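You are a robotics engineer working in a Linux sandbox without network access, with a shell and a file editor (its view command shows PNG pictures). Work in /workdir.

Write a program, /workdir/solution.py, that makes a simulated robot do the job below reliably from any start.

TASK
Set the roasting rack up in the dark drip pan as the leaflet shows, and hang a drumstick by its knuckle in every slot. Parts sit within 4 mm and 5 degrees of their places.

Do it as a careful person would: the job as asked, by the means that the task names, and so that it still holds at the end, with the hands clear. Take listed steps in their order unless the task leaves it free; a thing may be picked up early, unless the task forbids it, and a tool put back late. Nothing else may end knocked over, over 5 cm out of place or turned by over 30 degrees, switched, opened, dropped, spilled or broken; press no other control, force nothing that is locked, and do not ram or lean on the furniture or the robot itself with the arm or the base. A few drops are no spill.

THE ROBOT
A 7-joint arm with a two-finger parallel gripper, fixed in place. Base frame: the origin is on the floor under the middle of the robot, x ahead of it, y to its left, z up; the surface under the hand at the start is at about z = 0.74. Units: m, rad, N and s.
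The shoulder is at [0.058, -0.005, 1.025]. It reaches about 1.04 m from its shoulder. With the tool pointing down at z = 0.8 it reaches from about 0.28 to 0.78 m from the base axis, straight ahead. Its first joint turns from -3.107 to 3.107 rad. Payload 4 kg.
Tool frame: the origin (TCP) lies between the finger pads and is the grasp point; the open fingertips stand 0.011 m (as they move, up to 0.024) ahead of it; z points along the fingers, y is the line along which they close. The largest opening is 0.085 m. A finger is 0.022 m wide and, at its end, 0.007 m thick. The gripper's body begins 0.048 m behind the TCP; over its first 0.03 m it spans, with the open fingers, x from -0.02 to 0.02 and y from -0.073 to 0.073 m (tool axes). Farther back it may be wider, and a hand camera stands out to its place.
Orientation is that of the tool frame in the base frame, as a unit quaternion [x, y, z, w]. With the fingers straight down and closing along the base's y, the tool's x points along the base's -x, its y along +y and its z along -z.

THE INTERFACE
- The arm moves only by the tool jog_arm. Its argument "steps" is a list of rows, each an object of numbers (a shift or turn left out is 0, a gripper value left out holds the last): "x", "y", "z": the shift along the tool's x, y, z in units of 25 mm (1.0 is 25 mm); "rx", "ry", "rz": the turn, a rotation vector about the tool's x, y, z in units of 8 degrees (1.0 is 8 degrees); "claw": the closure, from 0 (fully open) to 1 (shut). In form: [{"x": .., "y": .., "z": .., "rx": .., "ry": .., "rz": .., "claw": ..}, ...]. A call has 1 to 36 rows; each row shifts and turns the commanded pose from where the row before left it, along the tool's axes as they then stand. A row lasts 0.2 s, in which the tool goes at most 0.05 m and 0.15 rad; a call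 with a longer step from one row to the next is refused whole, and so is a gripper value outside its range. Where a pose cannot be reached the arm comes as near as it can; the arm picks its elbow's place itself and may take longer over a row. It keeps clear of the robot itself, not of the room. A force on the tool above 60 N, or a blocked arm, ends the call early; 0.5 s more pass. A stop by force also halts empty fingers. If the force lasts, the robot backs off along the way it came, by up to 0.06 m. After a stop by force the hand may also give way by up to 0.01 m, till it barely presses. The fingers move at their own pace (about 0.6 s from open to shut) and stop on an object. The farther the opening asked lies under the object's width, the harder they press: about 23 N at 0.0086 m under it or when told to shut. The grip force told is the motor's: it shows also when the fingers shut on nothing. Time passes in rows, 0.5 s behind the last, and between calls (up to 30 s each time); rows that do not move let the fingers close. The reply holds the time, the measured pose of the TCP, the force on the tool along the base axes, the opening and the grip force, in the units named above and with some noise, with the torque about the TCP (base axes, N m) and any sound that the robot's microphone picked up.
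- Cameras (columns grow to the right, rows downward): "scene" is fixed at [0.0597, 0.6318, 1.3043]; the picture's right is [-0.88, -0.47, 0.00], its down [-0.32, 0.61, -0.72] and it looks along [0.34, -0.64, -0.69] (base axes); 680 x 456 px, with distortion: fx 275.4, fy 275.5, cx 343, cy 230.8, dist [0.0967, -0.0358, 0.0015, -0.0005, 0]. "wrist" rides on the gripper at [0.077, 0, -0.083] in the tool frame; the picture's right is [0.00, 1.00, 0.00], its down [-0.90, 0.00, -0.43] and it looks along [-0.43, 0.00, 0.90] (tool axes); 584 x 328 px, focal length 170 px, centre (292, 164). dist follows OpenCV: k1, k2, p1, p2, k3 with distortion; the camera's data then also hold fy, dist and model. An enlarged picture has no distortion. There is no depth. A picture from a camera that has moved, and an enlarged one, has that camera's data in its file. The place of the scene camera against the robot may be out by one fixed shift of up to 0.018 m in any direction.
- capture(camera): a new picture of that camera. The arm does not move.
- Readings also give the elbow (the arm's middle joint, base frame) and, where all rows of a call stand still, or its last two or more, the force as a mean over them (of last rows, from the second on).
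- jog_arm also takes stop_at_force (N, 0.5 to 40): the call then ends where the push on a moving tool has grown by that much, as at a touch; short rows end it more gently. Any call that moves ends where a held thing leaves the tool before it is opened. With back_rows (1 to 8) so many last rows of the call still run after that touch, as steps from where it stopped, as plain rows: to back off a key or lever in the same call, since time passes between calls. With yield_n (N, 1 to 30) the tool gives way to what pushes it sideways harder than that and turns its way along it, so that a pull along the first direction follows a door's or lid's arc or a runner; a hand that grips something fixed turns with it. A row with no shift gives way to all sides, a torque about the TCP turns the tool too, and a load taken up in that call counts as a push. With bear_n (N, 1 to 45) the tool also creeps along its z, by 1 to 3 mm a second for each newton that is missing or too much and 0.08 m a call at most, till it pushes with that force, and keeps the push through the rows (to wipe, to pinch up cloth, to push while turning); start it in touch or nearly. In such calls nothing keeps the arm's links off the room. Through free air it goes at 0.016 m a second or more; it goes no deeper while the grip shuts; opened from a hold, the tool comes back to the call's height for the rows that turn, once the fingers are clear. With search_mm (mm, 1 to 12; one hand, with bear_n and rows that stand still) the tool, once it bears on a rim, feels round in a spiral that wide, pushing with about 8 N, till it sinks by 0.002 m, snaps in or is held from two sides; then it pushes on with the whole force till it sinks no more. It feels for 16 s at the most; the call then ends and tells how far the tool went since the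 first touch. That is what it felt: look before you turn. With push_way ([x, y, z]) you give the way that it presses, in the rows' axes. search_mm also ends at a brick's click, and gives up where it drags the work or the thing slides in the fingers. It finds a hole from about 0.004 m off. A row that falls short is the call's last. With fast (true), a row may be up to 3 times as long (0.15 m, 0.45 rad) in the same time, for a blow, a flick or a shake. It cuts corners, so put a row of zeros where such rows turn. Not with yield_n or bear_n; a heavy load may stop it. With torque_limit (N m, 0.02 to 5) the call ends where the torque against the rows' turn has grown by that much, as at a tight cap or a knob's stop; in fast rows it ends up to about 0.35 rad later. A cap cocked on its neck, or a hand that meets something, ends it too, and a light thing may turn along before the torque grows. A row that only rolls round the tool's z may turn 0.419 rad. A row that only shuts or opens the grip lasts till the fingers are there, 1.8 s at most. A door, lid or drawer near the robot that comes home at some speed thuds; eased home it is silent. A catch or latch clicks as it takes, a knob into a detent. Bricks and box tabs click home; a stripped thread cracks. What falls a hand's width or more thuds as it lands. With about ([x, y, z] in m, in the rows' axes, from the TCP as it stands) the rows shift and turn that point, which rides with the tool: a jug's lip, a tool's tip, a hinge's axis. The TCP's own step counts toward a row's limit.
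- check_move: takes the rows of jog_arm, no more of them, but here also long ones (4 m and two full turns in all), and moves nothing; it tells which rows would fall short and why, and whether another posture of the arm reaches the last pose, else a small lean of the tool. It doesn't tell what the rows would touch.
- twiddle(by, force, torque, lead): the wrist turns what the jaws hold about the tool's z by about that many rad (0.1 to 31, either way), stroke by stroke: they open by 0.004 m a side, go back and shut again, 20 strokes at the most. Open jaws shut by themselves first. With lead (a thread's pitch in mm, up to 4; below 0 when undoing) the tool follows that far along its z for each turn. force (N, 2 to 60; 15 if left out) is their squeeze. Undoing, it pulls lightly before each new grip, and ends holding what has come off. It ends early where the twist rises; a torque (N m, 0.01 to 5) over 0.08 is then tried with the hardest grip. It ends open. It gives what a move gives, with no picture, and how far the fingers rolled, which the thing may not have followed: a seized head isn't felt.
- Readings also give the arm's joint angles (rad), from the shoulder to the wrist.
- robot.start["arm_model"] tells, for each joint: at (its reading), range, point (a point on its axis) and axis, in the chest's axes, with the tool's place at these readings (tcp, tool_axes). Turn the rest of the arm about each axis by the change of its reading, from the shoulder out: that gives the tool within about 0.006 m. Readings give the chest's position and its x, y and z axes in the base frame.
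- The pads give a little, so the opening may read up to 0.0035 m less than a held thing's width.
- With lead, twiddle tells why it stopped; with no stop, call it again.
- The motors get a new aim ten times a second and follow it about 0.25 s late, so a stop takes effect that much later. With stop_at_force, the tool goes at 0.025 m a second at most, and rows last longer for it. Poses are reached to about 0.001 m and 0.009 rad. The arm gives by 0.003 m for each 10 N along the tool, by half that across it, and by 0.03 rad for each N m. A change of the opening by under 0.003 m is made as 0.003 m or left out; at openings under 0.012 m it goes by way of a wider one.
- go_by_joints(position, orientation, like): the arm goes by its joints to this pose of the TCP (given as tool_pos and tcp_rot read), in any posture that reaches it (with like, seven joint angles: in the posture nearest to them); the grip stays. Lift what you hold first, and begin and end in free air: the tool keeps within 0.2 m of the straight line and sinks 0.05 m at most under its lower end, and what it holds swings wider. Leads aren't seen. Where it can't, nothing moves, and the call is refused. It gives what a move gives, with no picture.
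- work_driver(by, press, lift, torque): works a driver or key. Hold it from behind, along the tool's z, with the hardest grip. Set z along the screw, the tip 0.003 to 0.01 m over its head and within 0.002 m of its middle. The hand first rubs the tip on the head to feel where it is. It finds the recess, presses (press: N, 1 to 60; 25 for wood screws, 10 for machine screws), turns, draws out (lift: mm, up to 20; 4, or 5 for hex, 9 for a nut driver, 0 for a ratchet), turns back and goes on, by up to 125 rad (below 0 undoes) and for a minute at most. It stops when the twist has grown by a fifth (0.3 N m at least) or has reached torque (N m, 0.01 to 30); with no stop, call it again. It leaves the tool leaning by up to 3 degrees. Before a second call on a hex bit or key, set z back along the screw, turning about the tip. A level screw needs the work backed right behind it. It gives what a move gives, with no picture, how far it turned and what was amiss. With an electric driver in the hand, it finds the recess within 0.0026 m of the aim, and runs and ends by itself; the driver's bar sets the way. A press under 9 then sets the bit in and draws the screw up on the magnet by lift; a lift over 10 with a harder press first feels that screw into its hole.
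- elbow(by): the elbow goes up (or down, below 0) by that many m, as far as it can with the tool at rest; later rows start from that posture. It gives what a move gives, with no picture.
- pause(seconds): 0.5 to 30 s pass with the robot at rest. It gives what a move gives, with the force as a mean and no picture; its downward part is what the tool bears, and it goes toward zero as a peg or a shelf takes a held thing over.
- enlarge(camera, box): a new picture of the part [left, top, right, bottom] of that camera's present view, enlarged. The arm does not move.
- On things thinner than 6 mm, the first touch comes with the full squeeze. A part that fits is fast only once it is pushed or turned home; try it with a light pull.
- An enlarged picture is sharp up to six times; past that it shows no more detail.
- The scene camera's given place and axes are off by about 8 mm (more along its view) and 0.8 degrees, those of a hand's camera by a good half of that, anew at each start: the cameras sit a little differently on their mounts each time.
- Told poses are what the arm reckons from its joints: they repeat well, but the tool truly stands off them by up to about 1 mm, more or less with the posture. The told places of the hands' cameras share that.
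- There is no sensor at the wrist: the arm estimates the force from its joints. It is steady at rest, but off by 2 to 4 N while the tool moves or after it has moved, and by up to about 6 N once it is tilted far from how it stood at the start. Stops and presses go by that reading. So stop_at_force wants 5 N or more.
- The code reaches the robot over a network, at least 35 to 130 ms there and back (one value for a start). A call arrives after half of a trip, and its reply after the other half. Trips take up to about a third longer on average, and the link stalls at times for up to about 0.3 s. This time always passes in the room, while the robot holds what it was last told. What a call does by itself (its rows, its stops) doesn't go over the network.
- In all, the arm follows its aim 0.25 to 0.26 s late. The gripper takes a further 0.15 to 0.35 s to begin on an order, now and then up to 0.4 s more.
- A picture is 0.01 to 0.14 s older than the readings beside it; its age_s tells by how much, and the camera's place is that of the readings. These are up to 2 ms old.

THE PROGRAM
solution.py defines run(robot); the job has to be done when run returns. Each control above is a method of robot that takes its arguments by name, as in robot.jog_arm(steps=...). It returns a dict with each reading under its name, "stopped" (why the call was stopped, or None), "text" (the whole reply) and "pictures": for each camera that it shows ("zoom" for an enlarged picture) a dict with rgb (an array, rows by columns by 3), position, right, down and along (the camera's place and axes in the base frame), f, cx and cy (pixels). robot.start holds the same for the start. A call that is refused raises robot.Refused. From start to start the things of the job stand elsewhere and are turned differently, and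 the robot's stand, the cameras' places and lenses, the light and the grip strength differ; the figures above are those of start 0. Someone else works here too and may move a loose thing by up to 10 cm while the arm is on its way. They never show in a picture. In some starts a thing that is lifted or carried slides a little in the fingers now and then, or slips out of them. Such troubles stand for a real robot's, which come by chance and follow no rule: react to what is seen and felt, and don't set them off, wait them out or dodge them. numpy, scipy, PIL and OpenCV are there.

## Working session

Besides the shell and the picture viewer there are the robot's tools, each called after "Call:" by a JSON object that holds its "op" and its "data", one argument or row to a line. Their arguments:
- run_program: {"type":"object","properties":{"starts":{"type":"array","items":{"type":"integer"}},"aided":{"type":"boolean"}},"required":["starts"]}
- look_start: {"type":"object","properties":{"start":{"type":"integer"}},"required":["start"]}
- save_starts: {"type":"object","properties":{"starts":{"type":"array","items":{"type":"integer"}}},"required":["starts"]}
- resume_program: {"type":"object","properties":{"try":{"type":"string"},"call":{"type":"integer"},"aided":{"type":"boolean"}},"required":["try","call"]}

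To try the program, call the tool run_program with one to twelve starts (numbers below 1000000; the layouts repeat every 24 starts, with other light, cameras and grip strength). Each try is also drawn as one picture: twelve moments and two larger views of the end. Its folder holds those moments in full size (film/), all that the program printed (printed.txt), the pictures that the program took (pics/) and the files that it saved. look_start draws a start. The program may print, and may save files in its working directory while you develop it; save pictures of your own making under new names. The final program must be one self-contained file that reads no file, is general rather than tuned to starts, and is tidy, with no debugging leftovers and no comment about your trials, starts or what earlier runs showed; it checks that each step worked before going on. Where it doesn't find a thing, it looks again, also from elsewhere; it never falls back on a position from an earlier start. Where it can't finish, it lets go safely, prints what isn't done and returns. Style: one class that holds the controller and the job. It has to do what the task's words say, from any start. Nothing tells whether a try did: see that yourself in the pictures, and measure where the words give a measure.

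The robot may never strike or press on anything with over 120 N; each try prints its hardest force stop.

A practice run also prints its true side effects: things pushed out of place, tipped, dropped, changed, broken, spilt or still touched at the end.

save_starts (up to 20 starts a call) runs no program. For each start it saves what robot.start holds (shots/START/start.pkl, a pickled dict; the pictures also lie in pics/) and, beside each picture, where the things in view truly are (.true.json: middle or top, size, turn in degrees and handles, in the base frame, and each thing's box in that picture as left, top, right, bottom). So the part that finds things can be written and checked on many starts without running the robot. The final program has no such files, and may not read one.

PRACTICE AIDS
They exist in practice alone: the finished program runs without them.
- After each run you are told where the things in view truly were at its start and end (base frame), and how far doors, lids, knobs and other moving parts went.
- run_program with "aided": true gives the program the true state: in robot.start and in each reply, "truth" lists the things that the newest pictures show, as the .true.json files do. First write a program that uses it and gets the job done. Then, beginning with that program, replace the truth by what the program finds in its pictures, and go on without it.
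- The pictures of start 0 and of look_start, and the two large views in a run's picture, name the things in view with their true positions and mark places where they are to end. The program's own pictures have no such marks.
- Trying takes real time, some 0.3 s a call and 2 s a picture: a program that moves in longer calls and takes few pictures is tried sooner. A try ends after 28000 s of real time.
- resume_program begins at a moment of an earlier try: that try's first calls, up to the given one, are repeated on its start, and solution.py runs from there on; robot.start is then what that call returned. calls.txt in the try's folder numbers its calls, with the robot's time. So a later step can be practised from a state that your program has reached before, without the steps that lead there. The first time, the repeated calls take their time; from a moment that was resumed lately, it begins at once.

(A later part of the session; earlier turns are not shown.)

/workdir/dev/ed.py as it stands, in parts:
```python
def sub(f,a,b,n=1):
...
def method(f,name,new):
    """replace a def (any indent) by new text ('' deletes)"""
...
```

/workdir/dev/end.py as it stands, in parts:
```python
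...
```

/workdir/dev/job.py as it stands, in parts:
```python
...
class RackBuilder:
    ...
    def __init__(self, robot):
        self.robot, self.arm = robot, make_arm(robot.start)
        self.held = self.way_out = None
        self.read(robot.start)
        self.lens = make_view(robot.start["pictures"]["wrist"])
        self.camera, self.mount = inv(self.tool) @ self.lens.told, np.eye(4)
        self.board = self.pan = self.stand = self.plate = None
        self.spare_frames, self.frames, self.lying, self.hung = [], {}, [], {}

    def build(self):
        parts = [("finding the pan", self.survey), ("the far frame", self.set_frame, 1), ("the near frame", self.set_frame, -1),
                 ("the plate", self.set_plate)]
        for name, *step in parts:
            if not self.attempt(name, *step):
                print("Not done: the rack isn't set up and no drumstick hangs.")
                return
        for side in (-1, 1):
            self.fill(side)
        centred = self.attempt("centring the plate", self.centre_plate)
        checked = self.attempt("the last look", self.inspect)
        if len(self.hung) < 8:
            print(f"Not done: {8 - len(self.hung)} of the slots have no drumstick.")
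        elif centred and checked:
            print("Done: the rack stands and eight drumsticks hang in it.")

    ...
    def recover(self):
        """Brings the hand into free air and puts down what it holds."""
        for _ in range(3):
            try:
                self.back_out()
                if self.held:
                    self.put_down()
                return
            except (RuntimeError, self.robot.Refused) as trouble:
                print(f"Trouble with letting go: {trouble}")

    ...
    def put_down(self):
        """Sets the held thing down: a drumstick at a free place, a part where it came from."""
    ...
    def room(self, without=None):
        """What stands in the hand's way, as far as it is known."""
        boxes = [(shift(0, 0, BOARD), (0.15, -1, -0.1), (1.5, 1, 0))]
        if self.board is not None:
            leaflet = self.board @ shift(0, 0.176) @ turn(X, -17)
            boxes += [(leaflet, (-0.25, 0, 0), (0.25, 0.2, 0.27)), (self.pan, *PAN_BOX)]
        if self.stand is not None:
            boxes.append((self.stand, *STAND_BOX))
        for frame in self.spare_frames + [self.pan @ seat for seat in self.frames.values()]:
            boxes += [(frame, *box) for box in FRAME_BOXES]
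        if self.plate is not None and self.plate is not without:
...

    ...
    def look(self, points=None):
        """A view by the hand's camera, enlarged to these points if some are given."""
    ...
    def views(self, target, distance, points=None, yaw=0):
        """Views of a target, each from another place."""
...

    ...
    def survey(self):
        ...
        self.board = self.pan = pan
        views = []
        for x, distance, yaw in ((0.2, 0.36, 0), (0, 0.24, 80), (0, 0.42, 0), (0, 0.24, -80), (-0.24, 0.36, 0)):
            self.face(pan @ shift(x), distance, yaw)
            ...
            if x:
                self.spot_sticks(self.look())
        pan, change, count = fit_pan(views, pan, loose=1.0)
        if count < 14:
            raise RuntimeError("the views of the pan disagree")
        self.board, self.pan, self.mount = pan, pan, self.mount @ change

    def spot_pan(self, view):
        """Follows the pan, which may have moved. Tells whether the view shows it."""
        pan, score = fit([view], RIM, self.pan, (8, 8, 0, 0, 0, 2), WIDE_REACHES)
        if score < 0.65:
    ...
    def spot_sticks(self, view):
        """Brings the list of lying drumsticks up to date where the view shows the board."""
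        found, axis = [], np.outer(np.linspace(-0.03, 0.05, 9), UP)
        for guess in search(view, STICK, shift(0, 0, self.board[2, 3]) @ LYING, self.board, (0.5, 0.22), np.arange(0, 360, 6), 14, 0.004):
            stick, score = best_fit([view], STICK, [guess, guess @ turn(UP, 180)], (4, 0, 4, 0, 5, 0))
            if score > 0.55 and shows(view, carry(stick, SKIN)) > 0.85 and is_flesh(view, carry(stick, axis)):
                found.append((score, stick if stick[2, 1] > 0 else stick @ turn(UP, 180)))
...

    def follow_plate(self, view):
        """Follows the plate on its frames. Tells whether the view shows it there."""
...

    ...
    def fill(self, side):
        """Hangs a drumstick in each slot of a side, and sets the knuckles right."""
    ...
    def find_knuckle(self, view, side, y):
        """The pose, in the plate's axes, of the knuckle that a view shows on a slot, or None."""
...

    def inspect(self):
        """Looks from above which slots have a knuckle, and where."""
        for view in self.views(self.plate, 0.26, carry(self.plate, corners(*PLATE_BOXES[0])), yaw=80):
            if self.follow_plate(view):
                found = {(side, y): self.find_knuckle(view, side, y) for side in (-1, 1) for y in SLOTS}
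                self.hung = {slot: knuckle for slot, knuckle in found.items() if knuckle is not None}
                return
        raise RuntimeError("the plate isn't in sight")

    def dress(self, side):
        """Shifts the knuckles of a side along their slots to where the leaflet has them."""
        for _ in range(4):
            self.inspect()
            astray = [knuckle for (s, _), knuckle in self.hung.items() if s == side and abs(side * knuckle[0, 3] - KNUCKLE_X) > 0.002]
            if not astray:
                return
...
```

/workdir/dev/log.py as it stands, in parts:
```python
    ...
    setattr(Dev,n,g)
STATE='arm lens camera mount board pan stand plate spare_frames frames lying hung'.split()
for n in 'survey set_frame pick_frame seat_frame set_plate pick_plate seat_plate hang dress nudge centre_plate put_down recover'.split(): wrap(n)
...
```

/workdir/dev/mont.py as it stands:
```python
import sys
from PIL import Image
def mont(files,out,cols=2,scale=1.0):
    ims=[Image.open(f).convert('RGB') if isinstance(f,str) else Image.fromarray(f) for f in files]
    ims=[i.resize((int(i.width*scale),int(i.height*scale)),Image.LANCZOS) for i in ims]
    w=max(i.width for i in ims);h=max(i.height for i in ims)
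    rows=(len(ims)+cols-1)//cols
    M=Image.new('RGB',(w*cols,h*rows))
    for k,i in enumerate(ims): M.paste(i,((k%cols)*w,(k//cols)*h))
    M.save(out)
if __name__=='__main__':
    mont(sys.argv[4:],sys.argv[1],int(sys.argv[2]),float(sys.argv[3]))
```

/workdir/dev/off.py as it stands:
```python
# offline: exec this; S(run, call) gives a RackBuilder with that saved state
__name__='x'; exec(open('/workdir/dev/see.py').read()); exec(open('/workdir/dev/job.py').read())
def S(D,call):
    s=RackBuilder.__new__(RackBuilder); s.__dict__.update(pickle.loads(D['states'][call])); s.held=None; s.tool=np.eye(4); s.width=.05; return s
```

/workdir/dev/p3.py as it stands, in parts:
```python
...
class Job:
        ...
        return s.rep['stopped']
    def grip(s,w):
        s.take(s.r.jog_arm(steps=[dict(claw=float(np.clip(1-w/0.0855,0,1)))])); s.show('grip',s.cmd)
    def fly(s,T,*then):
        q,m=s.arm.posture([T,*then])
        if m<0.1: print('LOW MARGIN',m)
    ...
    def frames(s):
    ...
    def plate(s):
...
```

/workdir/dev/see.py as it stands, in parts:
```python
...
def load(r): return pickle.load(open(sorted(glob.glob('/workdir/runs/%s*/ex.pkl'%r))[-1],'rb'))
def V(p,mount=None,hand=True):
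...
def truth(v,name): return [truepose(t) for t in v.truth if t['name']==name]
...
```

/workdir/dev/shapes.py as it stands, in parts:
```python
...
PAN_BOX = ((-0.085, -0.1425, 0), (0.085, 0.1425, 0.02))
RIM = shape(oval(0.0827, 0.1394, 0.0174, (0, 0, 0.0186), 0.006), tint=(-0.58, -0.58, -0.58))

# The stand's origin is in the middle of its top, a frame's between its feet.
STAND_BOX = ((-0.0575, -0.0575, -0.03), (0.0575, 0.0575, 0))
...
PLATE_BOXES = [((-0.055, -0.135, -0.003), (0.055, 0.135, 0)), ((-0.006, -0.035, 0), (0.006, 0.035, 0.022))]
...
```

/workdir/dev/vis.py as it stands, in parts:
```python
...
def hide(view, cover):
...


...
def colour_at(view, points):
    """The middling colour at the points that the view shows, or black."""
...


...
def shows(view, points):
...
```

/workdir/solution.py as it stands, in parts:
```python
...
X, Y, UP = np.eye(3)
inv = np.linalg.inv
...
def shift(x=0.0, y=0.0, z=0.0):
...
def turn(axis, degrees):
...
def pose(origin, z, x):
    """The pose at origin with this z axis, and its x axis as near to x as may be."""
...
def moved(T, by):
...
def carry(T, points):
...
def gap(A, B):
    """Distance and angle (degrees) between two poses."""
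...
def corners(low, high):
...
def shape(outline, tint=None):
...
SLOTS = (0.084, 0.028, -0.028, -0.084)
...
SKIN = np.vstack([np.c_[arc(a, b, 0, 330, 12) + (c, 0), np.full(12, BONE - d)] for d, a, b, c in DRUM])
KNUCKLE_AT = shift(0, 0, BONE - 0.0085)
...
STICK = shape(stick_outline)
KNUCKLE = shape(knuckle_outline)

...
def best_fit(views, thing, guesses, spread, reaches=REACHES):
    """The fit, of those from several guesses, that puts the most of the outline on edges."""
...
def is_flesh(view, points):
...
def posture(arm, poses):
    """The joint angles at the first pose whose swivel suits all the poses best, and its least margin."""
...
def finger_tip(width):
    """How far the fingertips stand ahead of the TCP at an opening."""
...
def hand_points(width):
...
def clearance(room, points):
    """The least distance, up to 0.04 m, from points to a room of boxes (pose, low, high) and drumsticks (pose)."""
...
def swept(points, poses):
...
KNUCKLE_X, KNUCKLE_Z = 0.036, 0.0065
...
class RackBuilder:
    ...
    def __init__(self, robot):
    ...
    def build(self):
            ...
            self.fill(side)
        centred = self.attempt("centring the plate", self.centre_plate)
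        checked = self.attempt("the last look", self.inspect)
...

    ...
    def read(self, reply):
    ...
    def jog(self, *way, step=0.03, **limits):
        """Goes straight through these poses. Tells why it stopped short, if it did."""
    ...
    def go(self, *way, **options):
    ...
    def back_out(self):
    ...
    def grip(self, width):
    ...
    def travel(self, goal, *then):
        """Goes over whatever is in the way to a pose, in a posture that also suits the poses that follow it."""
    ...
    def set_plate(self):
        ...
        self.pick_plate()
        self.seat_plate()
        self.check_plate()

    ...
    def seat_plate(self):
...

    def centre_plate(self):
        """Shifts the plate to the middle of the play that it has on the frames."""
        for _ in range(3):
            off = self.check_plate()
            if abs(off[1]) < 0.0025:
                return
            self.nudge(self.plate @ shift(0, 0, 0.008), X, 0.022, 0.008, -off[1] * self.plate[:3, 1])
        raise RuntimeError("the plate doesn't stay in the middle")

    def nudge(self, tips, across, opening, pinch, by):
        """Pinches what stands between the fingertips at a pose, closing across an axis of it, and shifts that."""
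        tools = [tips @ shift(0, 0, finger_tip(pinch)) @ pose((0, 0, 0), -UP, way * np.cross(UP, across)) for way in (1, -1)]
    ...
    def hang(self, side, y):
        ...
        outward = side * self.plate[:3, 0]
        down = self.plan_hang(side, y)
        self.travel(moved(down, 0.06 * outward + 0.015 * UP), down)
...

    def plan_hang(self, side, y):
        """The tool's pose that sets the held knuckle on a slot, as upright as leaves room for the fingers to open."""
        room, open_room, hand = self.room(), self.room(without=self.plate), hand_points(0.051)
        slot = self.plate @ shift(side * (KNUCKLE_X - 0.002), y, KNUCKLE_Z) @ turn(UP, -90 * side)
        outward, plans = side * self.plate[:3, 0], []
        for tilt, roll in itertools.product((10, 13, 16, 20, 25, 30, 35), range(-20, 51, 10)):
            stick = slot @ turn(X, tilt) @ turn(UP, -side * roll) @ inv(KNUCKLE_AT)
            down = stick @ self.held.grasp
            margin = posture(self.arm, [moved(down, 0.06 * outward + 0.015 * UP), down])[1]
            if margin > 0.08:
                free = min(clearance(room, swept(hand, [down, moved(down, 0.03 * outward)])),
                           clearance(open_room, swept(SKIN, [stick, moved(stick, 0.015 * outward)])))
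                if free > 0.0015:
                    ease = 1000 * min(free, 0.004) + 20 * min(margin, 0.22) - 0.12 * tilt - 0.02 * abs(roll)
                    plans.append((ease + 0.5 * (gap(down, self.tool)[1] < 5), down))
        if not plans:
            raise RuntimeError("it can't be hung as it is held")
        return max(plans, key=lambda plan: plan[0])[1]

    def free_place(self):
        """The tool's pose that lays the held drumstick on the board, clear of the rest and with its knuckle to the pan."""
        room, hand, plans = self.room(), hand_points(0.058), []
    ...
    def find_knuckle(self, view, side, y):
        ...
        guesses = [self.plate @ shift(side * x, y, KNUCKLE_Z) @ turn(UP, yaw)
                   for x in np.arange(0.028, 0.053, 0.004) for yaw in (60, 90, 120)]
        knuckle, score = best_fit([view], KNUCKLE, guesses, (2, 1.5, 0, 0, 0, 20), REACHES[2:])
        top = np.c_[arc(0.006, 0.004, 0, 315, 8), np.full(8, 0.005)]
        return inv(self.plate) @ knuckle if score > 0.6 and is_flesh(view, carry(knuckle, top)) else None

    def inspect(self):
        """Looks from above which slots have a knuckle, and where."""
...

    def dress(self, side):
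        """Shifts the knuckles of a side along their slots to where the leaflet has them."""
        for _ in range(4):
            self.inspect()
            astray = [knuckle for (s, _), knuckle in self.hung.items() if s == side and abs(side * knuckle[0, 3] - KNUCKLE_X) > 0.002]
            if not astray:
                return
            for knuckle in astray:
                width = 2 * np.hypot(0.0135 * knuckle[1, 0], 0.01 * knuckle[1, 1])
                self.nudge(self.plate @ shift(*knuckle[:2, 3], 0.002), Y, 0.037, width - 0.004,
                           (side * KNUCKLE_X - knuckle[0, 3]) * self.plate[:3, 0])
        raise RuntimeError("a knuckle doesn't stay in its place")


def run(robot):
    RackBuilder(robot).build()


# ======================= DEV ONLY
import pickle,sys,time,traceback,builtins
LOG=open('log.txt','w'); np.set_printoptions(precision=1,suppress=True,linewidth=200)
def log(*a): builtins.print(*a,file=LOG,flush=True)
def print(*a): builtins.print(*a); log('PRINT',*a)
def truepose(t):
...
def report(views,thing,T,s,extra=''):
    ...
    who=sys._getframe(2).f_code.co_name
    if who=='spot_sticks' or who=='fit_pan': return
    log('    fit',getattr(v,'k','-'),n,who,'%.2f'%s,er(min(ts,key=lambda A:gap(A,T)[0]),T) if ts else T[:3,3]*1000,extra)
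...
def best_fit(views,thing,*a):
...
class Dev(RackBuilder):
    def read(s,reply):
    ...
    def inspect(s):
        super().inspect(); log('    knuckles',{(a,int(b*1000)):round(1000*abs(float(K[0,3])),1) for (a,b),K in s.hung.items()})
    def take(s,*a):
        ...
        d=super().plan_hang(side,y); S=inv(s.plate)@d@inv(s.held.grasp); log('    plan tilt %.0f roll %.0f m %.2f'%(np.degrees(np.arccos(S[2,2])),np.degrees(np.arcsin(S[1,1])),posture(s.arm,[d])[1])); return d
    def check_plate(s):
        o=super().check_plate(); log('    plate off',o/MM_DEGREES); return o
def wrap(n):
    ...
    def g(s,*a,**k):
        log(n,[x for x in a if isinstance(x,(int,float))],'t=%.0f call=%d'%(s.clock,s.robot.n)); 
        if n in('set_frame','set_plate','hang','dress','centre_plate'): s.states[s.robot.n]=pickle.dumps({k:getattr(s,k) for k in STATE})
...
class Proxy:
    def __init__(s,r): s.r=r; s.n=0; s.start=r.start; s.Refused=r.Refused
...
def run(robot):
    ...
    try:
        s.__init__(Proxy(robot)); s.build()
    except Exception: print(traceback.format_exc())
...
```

```bash
cd /workdir/dev; python - <<'E'
from ed import *
sub('shapes','KNUCKLE = shape(knuckle_outline)','KNUCKLE = shape(knuckle_outline, tint=(2, 0, -1.8))')
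method('job','centre_plate','''
    def centre_plate(self):
        """Shifts the plate to the middle of the play that it has on the frames."""
        for _ in range(3):
            off = self.check_plate()
            if abs(off[1]) < 0.002:
                return
            handle = self.plate @ shift(0, 0, 0.008) @ turn(UP, 90)
            self.nudge(handle, moved(handle, -off[1] * self.plate[:3, 1]), 0.022, 0.008)
        raise RuntimeError("the plate doesn't stay in the middle")
''')
method('job','nudge','''
    def nudge(self, tips, goal, opening, pinch):
        """Pinches from above, across the y of a pose, what stands there between the fingertips, and brings it to a goal."""
        grasps = [shift(0, 0, finger_tip(pinch)) @ pose((0, 0, 0), -UP, way * X) for way in (1, -1)]
        grasp = max(grasps, key=lambda T: posture(self.arm, [moved(tips @ T, 0.04 * UP), tips @ T, goal @ T])[1])
        self.grip(opening)
        self.travel(moved(tips @ grasp, 0.04 * UP), tips @ grasp, goal @ grasp)
        self.way_out = self.tool
        self.go(moved(tips @ grasp, 0.02 * UP))
        self.go(tips @ grasp, step=0.01, stop_at_force=6)
        self.grip(pinch)
        self.jog(goal @ grasp, step=0.003)
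        self.grip(opening)
        self.way_out = moved(self.tool, 0.04 * UP)
        self.back_out()
''')
method('job','dress','''
    def dress(self, side):
        """Shifts and turns the knuckles of a side till they lie along their slots where the leaflet has them."""
        for _ in range(6):
            self.inspect()
            if not any([self.set_knuckle(side, y) for y in SLOTS if (side, y) in self.hung]):
                return
        raise RuntimeError("a knuckle doesn't stay in its place")

    def set_knuckle(self, side, y):
        """Sets a knuckle right by its flat sides, or first draws it off the handle. Tells whether it was astray."""
        knuckle, place = self.hung[side, y], shift(side * KNUCKLE_X, y, 0.002)
        yaw = (np.degrees(np.arctan2(knuckle[1, 0], knuckle[0, 0])) + 45) % 180 - 45
        if abs(knuckle[0, 3] - place[0, 3]) < 0.002 and abs(yaw) < 4:
            return False
        tips = shift(knuckle[0, 3], y, 0.002) @ turn(UP, yaw)
        fingers = carry(tips, corners((-0.011, -0.027, 0.006), (0.011, 0.027, 0.02)))
        if abs(y) > 0.05 or (side * fingers[:, 0]).min() > 0.007:
            self.nudge(self.plate @ tips, self.plate @ place, 0.027, 0.0165)
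        else:
            self.nudge(self.plate @ shift(*tips[:3, 3]), self.plate @ place @ shift(side * 0.003), 0.037, 0.023)
        return True
''')
sub('job','score > 0.6 and is_flesh(view, carry(knuckle, top))','score > 0.45 and is_flesh(view, carry(knuckle, top))')
sub('job','for yaw in (60, 90, 120)]\n        knuckle, score = best_fit([view], KNUCKLE, guesses, (2, 1.5,','for yaw in (0, 45, 90, 135)]\n        knuckle, score = best_fit([view], KNUCKLE, guesses, (2, 2,')
method('job','plan_hang','''
    def plan_hang(self, side, y):
        """The tool's pose that sets the held knuckle on a slot, as upright as leaves room for the fingers to open."""
        room, open_room, hand = self.room(), self.room(without=self.plate), hand_points(0.051)
        outward, plans = side * self.plate[:3, 0], []
        for tilt, roll, lean in itertools.product((10, 13, 16, 19, 22, 26), range(-20, 51, 10), (0, -3, 3)):
            slot = self.plate @ shift(side * (KNUCKLE_X + 0.002 - tilt / 4000), y, KNUCKLE_Z) @ turn(X, lean) @ turn(UP, -90 * side)
            stick = slot @ turn(X, tilt) @ turn(UP, -side * roll) @ inv(KNUCKLE_AT)
            down = stick @ self.held.grasp
            margin = posture(self.arm, [moved(down, 0.06 * outward + 0.015 * UP), down])[1]
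            if margin > 0.08:
                points = swept(hand, [down, moved(down, 0.03 * outward)])
                free = min(clearance(SimpleNamespace(boxes=room.boxes, sticks=self.lying), points), clearance(room, points) + 0.002,
                           clearance(open_room, swept(SKIN, [stick, moved(stick, 0.015 * outward)])))
                if free > 0.0015:
                    ease = 1000 * min(free, 0.004) + 20 * min(margin, 0.22) - 0.3 * tilt - 0.02 * abs(roll) - 0.15 * abs(lean)
                    plans.append((ease + 0.5 * (gap(down, self.tool)[1] < 2), down))
        if not plans:
            raise RuntimeError("it can't be hung as it is held")
        return max(plans, key=lambda plan: plan[0])[1]
''')
sub('job','''        self.seat_plate()
        self.check_plate()''','''        self.seat_plate()
        self.centre_plate()''')
sub('log','''        s.__init__(Proxy(robot)); s.build()''','''        if 'RESUME' in globals():
            s.robot=Proxy(robot); s.robot.n=RESUME[1]; s.held=s.way_out=None; s.__dict__.update(pickle.loads(RESUME[0])); s.read(robot.start); exec(RESUME[2])
        else: s.__init__(Proxy(robot)); s.build()''')
sub('log',"round(1000*abs(float(K[0,3])),1) for","'%.1f/%.0f'%(1000*abs(K[0,3]),(np.degrees(np.arctan2(K[1,0],K[0,0]))+45)%180-45) for")
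sub('log',"log('    knuckles',{(a,int(b*1000)):","log('    knuckles',*['%d,%d:'%(a,b*1000)+")
sub('log',"for (a,b),K in s.hung.items()})","for (a,b),K in s.hung.items()])")
sub('log',"if who=='spot_sticks' or who=='fit_pan': return","if who in('spot_sticks','fit_pan') or (who=='find_knuckle' and s<.35): return")
sub('log',"    def check_plate(s):","""    def grip(s,w):
        super().grip(w)
        if sys._getframe(1).f_code.co_name=='nudge' and s.force>3: log('    pinch w %.1f F %s'%(s.width*1000,s.force))
    def check_plate(s):""")
sub('log',"[x for x in a if isinstance(x,(int,float))]","[round(float(x),3) for x in a if isinstance(x,(int,float))]")
E
cat > mk.py <<'E'
# mk.py [log [RUN CALL CODE]]
import sys,pickle,glob
a=sys.argv[1:]; parts=['geo','shapes','vis','arm','job']+a[:1]
s=''.join(open('/workdir/dev/%s.py'%f).read().rstrip('\n').lstrip('\n')+'\n\n\n' for f in parts).rstrip('\n')+'\n'
if len(a)>1:
    st=pickle.load(open(sorted(glob.glob('/workdir/runs/%s*/ex.pkl'%a[1]))[-1],'rb'))['states']
    if int(a[2]) not in st: print('states',list(st))
    s+='RESUME=%r\n'%((st[int(a[2])],int(a[2]),a[3]),)
open('/workdir/solution.py','w').write(s); compile(s,'solution.py','exec'); print(len(s.splitlines()),'lines')
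E
cd ..; python dev/mk.py log 018 269 "
s.hang(1,-.084); s.dress(-1); s.dress(1)
T=s.board@shift(.15,.176)@turn(X,-17)@shift(0,0,.06); s.face(s.board@shift(.14,.12,.05),.25,0,35); s.look(carry(T,corners((-.08,0,-.06),(.08,0,.06))))
"
```

```text
1260 lines
```

Call:
{"op": "resume_program", "data": {
  "try": "018_start7",
  "call": 269,
  "aided": true
}}

```text
start 7: the program ran to its end; ended at 706 s after 144 calls; force stops 0; side effects: none; picture: runs/020_start7/film.png
truly, at the start (base frame, m): dark drip pan middle [0.551, 0.304, 0.767], turned -46.0 degrees; steel leg frame middle [0.788, 0.046, 0.824], turned -46.0 degrees; steel leg frame middle [0.845, 0.102, 0.824], turned -46.0 degrees; slotted steel plate middle [0.219, 0.561, 0.764], turned -138.0 degrees; chicken drumstick middle [0.336, 0.365, 0.77], turned 48.0 degrees; chicken drumstick middle [0.392, 0.412, 0.77], turned 45.0 degrees; chicken drumstick middle [0.442, 0.463, 0.77], turned 40.0 degrees; chicken drumstick middle [0.501, 0.516, 0.77], turned 44.0 degrees; chicken drumstick middle [0.611, 0.088, 0.77], turned -140.0 degrees; chicken drumstick middle [0.655, 0.142, 0.77], turned -134.0 degrees; chicken drumstick middle [0.716, 0.192, 0.77], turned -136.0 degrees; chicken drumstick middle [0.766, 0.242, 0.77], turned -132.0 degrees; green cutting board middle [0.551, 0.304, 0.746], turned -46.0 degrees; frame stand middle [0.818, 0.076, 0.767], turned -46.0 degrees
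truly, at the end (base frame, m): dark drip pan middle [0.551, 0.305, 0.767], turned -46.0 degrees; steel leg frame middle [0.464, 0.219, 0.822], turned -46.0 degrees; steel leg frame middle [0.638, 0.39, 0.822], turned -46.0 degrees; slotted steel plate middle [0.551, 0.303, 0.89], turned 134.0 degrees; chicken drumstick middle [0.466, 0.27, 0.834], turned -49.0 degrees; chicken drumstick middle [0.505, 0.31, 0.834], turned -44.0 degrees; chicken drumstick middle [0.546, 0.348, 0.834], turned -47.0 degrees; chicken drumstick middle [0.586, 0.388, 0.834], turned -43.0 degrees; chicken drumstick middle [0.516, 0.22, 0.834], turned 136.0 degrees; chicken drumstick middle [0.557, 0.257, 0.834], turned 134.0 degrees; chicken drumstick middle [0.595, 0.298, 0.834], turned 136.0 degrees; chicken drumstick middle [0.635, 0.337, 0.834], turned 134.0 degrees; green cutting board middle [0.551, 0.304, 0.746], turned -46.0 degrees; frame stand middle [0.818, 0.076, 0.767], turned -45.0 degrees; drumstick rack leaflet middle [0.761, 0.54, 0.873], turned -55.0 degrees
```

```bash
cd /workdir; grep -v "fit .* KNUCKLE" runs/020_start7/log.txt | cut -c1-170; grep KNUCKLE runs/020_start7/log.txt | tail -8;  python dev/end.py 020; N=$(python -c "
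import pickle;print(len(pickle.load(open('runs/020_start7/ex.pkl','rb'))['pics']))"); python dev/see.py 020 2 1.5 $((N-2)) $((N-1))
```

```text
hang [1.0, -0.084] t=423 call=269
    sticks 0 1 true 1 [1]
    took w 43.2 F 17.9
    fit 1 STICK measure_stick 0.77 [ 0.1 -0.4 -2.2  1.1  0.3 -0.1] 
    inhand [-0.6  0.2  0.5 -7.   0.1  0. ]
    plan tilt 26 roll -10 m 0.46
    fit 2 STICK measure_stick 0.89 [-1.7 -0.6 -0.6 -1.1  4.  -1.5] 
    inhand [-0.1 -0.5  1.4 -8.6  0.   0.3]
    fit 2 PLATE follow_plate 0.59 [-1.2  0.9  0.5  0.   0.   0.3] 
    plan tilt 26 roll -10 m 0.48
    fit 3 STICK measure_stick 0.87 [-1.2  0.1 -0.7  0.7  3.8 -1.6] 
    inhand [ 0.1  0.4  0.7 -6.8 -0.3  0.6]
dress [-1.0] t=453 call=292
    fit 5 PLATE follow_plate 0.57 [-1.1  0.1  0.5  0.   0.   0.4] 
    knuckles -1,84:36.7/101 -1,28:37.0/92 -1,-28:36.2/88 -1,-84:36.4/87 1,84:39.2/89 1,28:39.2/73 1,-28:39.1/72 1,-84:30.2/83
nudge [0.027, 0.017] t=456 call=294
    pinch w 22.0 F 17.2
nudge [0.027, 0.017] t=472 call=302
    pinch w 22.0 F 17.3
nudge [0.027, 0.017] t=487 call=310
    pinch w 21.6 F 17.2
nudge [0.027, 0.017] t=502 call=318
    pinch w 22.0 F 17.3
    fit 6 PLATE follow_plate 0.72 [-1.4  0.   0.5  0.   0.   0.3] 
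    knuckles -1,84:35.7/-5 -1,28:35.7/-1 -1,-28:37.1/3 -1,-84:36.2/7 1,84:39.1/89 1,28:39.0/73 1,-28:39.0/71 1,-84:30.2/84
nudge [0.027, 0.017] t=526 call=328
    pinch w 22.0 F 17.8
nudge [0.027, 0.017] t=544 call=336
    pinch w 22.0 F 17.0
    fit 7 PLATE follow_plate 0.76 [-1.6  0.2  0.5  0.   0.   0.3] 
    knuckles -1,84:35.9/0 -1,28:35.7/-1 -1,-28:37.2/2 -1,-84:35.4/-2 1,84:38.9/88 1,28:38.9/73 1,-28:38.9/71 1,-84:30.1/84
dress [1.0] t=564 call=346
    fit 8 PLATE follow_plate 0.75 [-1.7  0.1  0.5  0.   0.   0.3] 
    knuckles -1,84:35.9/-0 -1,28:36.0/2 -1,-28:37.1/2 -1,-84:35.4/-2 1,84:39.0/89 1,28:39.0/74 1,-28:39.0/71 1,-84:30.0/85
nudge [0.027, 0.017] t=566 call=348
    pinch w 22.0 F 16.7
nudge [0.027, 0.017] t=582 call=356
    pinch w 21.6 F 17.3
nudge [0.027, 0.017] t=596 call=364
    pinch w 21.6 F 16.8
nudge [0.027, 0.017] t=610 call=372
    pinch w 22.0 F 16.8
    fit 9 PLATE follow_plate 0.76 [-1.5  0.2  0.5  0.   0.   0.3] 
    knuckles -1,84:35.9/-0 -1,28:35.7/-0 -1,-28:37.1/2 -1,-84:35.5/-1 1,84:38.2/4 1,28:37.9/-2 1,-28:37.7/0 1,-84:38.4/-5
nudge [0.027, 0.017] t=634 call=382
    pinch w 21.6 F 16.8
nudge [0.027, 0.017] t=651 call=390
    pinch w 21.6 F 16.9
    fit 10 PLATE follow_plate 0.68 [-1.4  0.3  0.5  0.   0.   0.3] 
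    knuckles -1,84:35.7/-1 -1,28:35.8/-1 -1,-28:37.1/2 -1,-84:35.5/-1 1,84:35.3/-0 1,28:38.1/-3 1,-28:37.7/0 1,-84:36.0/-1
nudge [0.027, 0.017] t=671 call=400
    pinch w 22.0 F 18.1
    fit 11 PLATE follow_plate 0.71 [-1.4  0.   0.5  0.   0.   0.3] 
    knuckles -1,84:35.8/-1 -1,28:35.8/2 -1,-28:37.1/2 -1,-84:35.4/-2 1,84:35.3/3 1,28:35.8/1 1,-28:37.7/0 1,-84:35.9/-0
END t=706 calls=413 pics=13 real=238 cpu=9
    fit 11 KNUCKLE find_knuckle 0.89 [ 1.9  0.1  0.5  0.   0.  -3.5] 
    fit 11 KNUCKLE find_knuckle 0.76 [1.2 0.8 0.5 0.  0.  3.2] 
    fit 11 KNUCKLE find_knuckle 0.97 [1.4 0.2 0.5 0.  0.  0.7] 
    fit 11 KNUCKLE find_knuckle 0.97 [1.7 0.6 0.5 0.  0.  1.8] 
    fit 11 KNUCKLE find_knuckle 0.92 [-2.3  0.   0.5  0.   0.   3. ] 
    fit 11 KNUCKLE find_knuckle 0.84 [-2.8 -0.1  0.5  0.   0.  -0.3] 
    fit 11 KNUCKLE find_knuckle 1.00 [-1.9 -0.2  0.5  0.   0.   0.8] 
    fit 11 KNUCKLE find_knuckle 1.00 [-2.3 -0.2  0.5  0.   0.  -2.2] 
020_start7 plate [  1  -1 138] frames [   1 -122   70] [ -1 122  70] sticks -35/83 -34/26 -36/-30 -34/-85 35/83 36/27 39/-29 37/-84
```

View /workdir/m1.png

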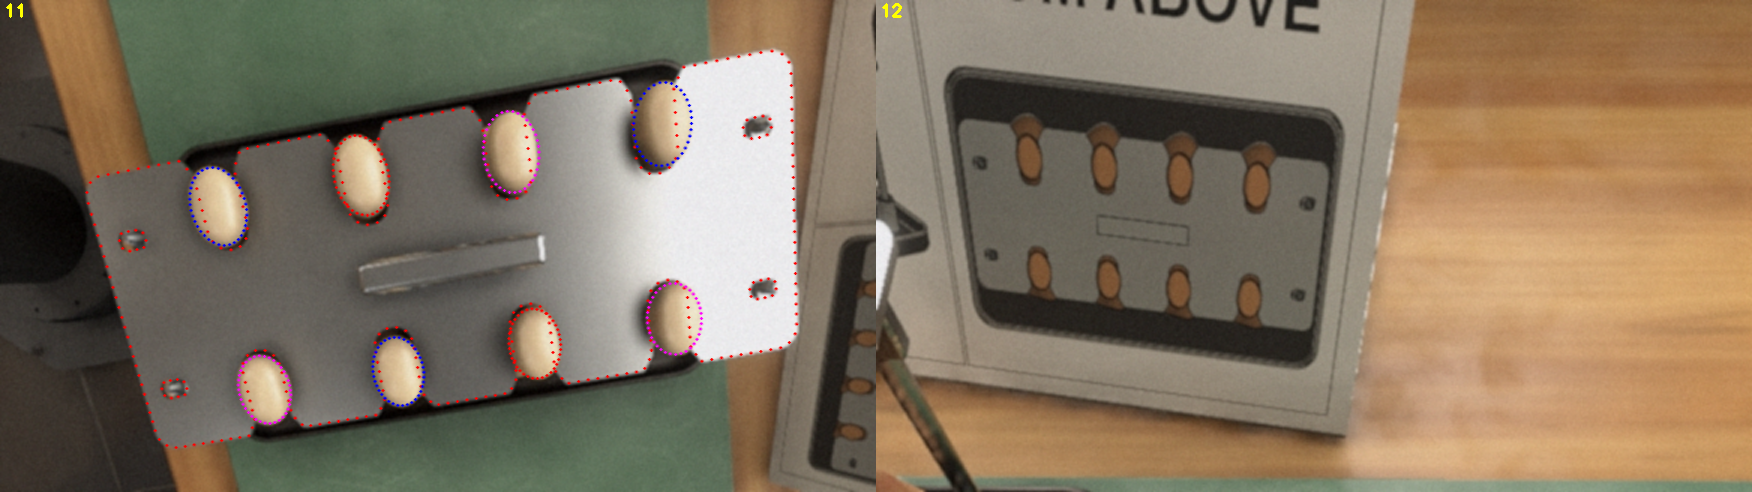

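```bash
cd /workdir
cat > dev/st.py <<'E'
exec(open('/workdir/dev/off.py').read())
def stats(run):
    D=load(run); pos=[];neg=[]
    for k,n,T,s in D['fits']:
        p=D['pics'][k]
        if n!='STICK' or abs(T[2,3]-.772)>.002 or s<.5: continue
        if not hasattr(stats,'k') or stats.k!=(run,k): stats.k=(run,k); stats.v=V(p)
        v=stats.v
        if shows(v,carry(T,SKIN))<.85: continue
        ts=[t for t in truth(v,'chicken drumstick') if gap(t,T)[0]<.015 and t[:3,2]@T[:3,2]>.95]
        c=colour_at(v,carry(T,np.outer(np.linspace(-.03,.02,7),UP))); kn=colour_at(v,carry(T@KNUCKLE_AT,np.outer(np.linspace(-.004,.004,3),UP)))
        (pos if ts else neg).append((k,s,*c,*kn,*(carry(inv(S(D,min(D['states'])).board),T[:3,3])[:2]*1000)))
    return np.array(pos),np.array(neg)
E
cat > /tmp/a.py <<'E'
exec(open('/workdir/dev/st.py').read())
p,n=stats('018'); print(len(p),len(n)); print(p[np.argsort(p[:,1])[:8]]); print(p.min(0),p.max(0)); n=n[np.abs(n[:,-2])>150]; print(n[np.argsort(-n[:,1])[:14]])
E
python /tmp/a.py
```

```text
34 309
[[   2.      0.53  241.28  188.65  145.19  212.97  206.22  178.92 -221.35   38.9 ]
 [  51.      0.79  236.77  174.01  127.95  236.57  211.98  168.1   215.97 -112.68]
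 [  46.      0.81  225.4   166.78  122.78  228.09  204.2   162.92  207.97  -41.46]
 [   2.      0.83  246.49  217.23  178.47  235.14  221.83  188.1  -208.66 -106.16]
 [  51.      0.84  244.21  188.09  143.46  245.77  227.89  187.25  208.13  -40.2 ]
 [  46.      0.86  239.17  192.4   147.67  236.52  224.1   187.8   215.05   37.67]
 [  29.      0.88  247.66  202.5   160.45  246.25  222.93  179.17 -213.96 -112.4 ]
 [   2.      0.9   244.84  198.75  150.07  244.18  228.09  189.26  218.39  113.86]]
[   2.      0.53  225.4   166.78  122.78  212.97  193.4   153.94 -221.35 -112.82] [ 61.     1.   254.57 230.74 183.24 254.77 253.79 221.08 223.56 117.65]
[[ 124.      0.91  164.3   121.64   84.8   178.15  136.63  104.74 -225.78  219.46]
 [ 143.      0.82  163.9   119.08   82.33  174.39  131.75   99.84 -225.97  219.71]
 [ 152.      0.73  175.92  129.27   93.18  170.14  129.66   95.87 -223.95  218.96]
 [ 160.      0.65  236.01  170.41  101.03  188.8   145.87   92.88  208.9  -172.66]
 [ 151.      0.61  222.85  160.33   96.03  183.53  143.77   92.86  209.   -172.63]
 [ 100.      0.61  215.16  155.28   92.03  188.14  143.87   90.42  208.73 -172.32]
 [ 132.      0.61  227.34  163.3    97.59  186.37  143.79   90.04  208.97 -172.83]
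 [ 133.      0.6   177.73  130.47   93.53  130.41   96.43   72.77 -219.18  220.62]
 [ 123.      0.59  226.1   161.63   96.35  183.14  144.64   93.92  208.12 -172.41]
 [   2.      0.59  125.33  146.85  116.42   98.88  103.23   78.87  178.92 -135.29]
 [ 101.      0.59  169.47  123.29   85.94  183.67  139.22  108.14 -214.48  211.08]
 [ 142.      0.58  215.04  153.15   91.1   188.26  143.19   89.31  208.67 -172.39]
 [   2.      0.58  119.87  140.4   111.93   90.91  104.79   84.01  175.75  -68.47]
 [ 132.      0.56  231.42  170.24  101.95  237.04  177.82  111.23  330.85 -175.36]]
```

```bash
cd /workdir/dev; python - <<'E'
from ed import *
sub('shapes','''# The stand's origin''','''LEAFLET = shift(0, 0.176) @ turn(X, -17), (-0.25, 0, 0), (0.25, 0.2, 0.27)

# The stand's origin''')
sub('job','''            leaflet = self.board @ shift(0, 0.176) @ turn(X, -17)
            boxes += [(leaflet, (-0.25, 0, 0), (0.25, 0.2, 0.27)), (self.pan, *PAN_BOX)]''','''            boxes += [(self.board @ LEAFLET[0], *LEAFLET[1:]), (self.pan, *PAN_BOX)]''')
sub('job','''        views = []
        for x, distance''','''        views, sides = [], []
        for x, distance''')
sub('job','''                self.spot_sticks(self.look())
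        pan, change''','''                sides.append(self.look())
        pan, change''')
sub('job','''self.mount @ change
''','''self.mount @ change
        for view in sides:
            view.pose = view.told @ self.mount
            self.spot_sticks(view)
''')
sub('job','''        found, axis = [], np.outer(np.linspace(-0.03, 0.05, 9), UP)
''','''        found, axis = [], np.outer(np.linspace(-0.03, 0.05, 9), UP)
        hide(view, [carry(self.board @ LEAFLET[0], corners(*LEAFLET[1:]))] + [carry(self.pan, corners(*RACK_BOX))] * self.built)
''')
sub('job','score > 0.55 and shows(view','score > 0.68 and shows(view')
sub('shapes','RIM = shape','RACK_BOX = ((-0.06, -0.135, 0), (0.06, 0.135, 0.145))\nRIM = shape')
sub('job','''self.lying, self.hung = [], {}, [], {}
''','''self.lying, self.hung = [], {}, [], {}
        self.built = False
''')
sub('job','''        for side in (-1, 1):
            self.fill(side)''','''        self.built = True
        for side in (-1, 1):
            self.fill(side)''')
sub('job','''                    self.put_down()
                return''','''                    self.put_down()
                if self.built:
                    self.inspect()
                return''')
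sub('job','''Brings the hand into free air and puts down what it holds.''','''Brings the hand into free air, puts down what it holds, and looks what the rack has come to.''')
method('job','inspect','''
    def inspect(self):
        """Looks from above which slots have a knuckle, and where. One that was there counts as gone once two views miss it."""
        found, looks = {}, 0
        for view in self.views(self.plate, 0.26, carry(self.plate, corners(*PLATE_BOXES[0])), yaw=80):
            if self.follow_plate(view):
                knuckles = {slot: self.find_knuckle(view, *slot) for slot in itertools.product((-1, 1), SLOTS) if slot not in found}
                found.update({slot: knuckle for slot, knuckle in knuckles.items() if knuckle is not None})
                looks += 1
                if looks == 2 or found.keys() >= self.hung.keys():
                    break
        if not looks:
            raise RuntimeError("the plate isn't in sight")
        self.hung = found
''')
sub('job','''        for _ in range(6):
            self.inspect()
            if not any([self.set_knuckle(side, y) for y in SLOTS if (side, y) in self.hung]):''','''        for leeway in (1, 1, 1, 1.5, 1.5, 2, 2):
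            self.inspect()
            if not any([self.set_knuckle(side, y, leeway) for y in SLOTS if (side, y) in self.hung]):''')
sub('job','def set_knuckle(self, side, y):','def set_knuckle(self, side, y, leeway):')
sub('job','''knuckle[0, 0])) + 45) % 180 - 45
        if abs(knuckle[0, 3] - place[0, 3]) < 0.002 and abs(yaw) < 4:''','''knuckle[0, 0])) + 90 + 45 * side) % 180 - 90 - 45 * side
        if abs(knuckle[0, 3] - place[0, 3]) < 0.0014 * leeway and abs(yaw) < 2 + 1.3 * leeway:''')
sub('job','0.027, 0.0165)','0.028, 0.017)')
sub('job','''        for _ in range(3):
            off = self.check_plate()
            if abs(off[1]) < 0.002:''','''        for leeway in (0.0012, 0.0016, 0.002, 0.003):
            off = self.check_plate()
            if abs(off[1]) < leeway:''')
sub('log',"lying hung'","lying hung built'")
sub('log',"s.held=s.way_out=None;","s.held=s.way_out=None; s.built=True;")
E
cd ..; python dev/mk.py log
```

```text
1274 lines
```

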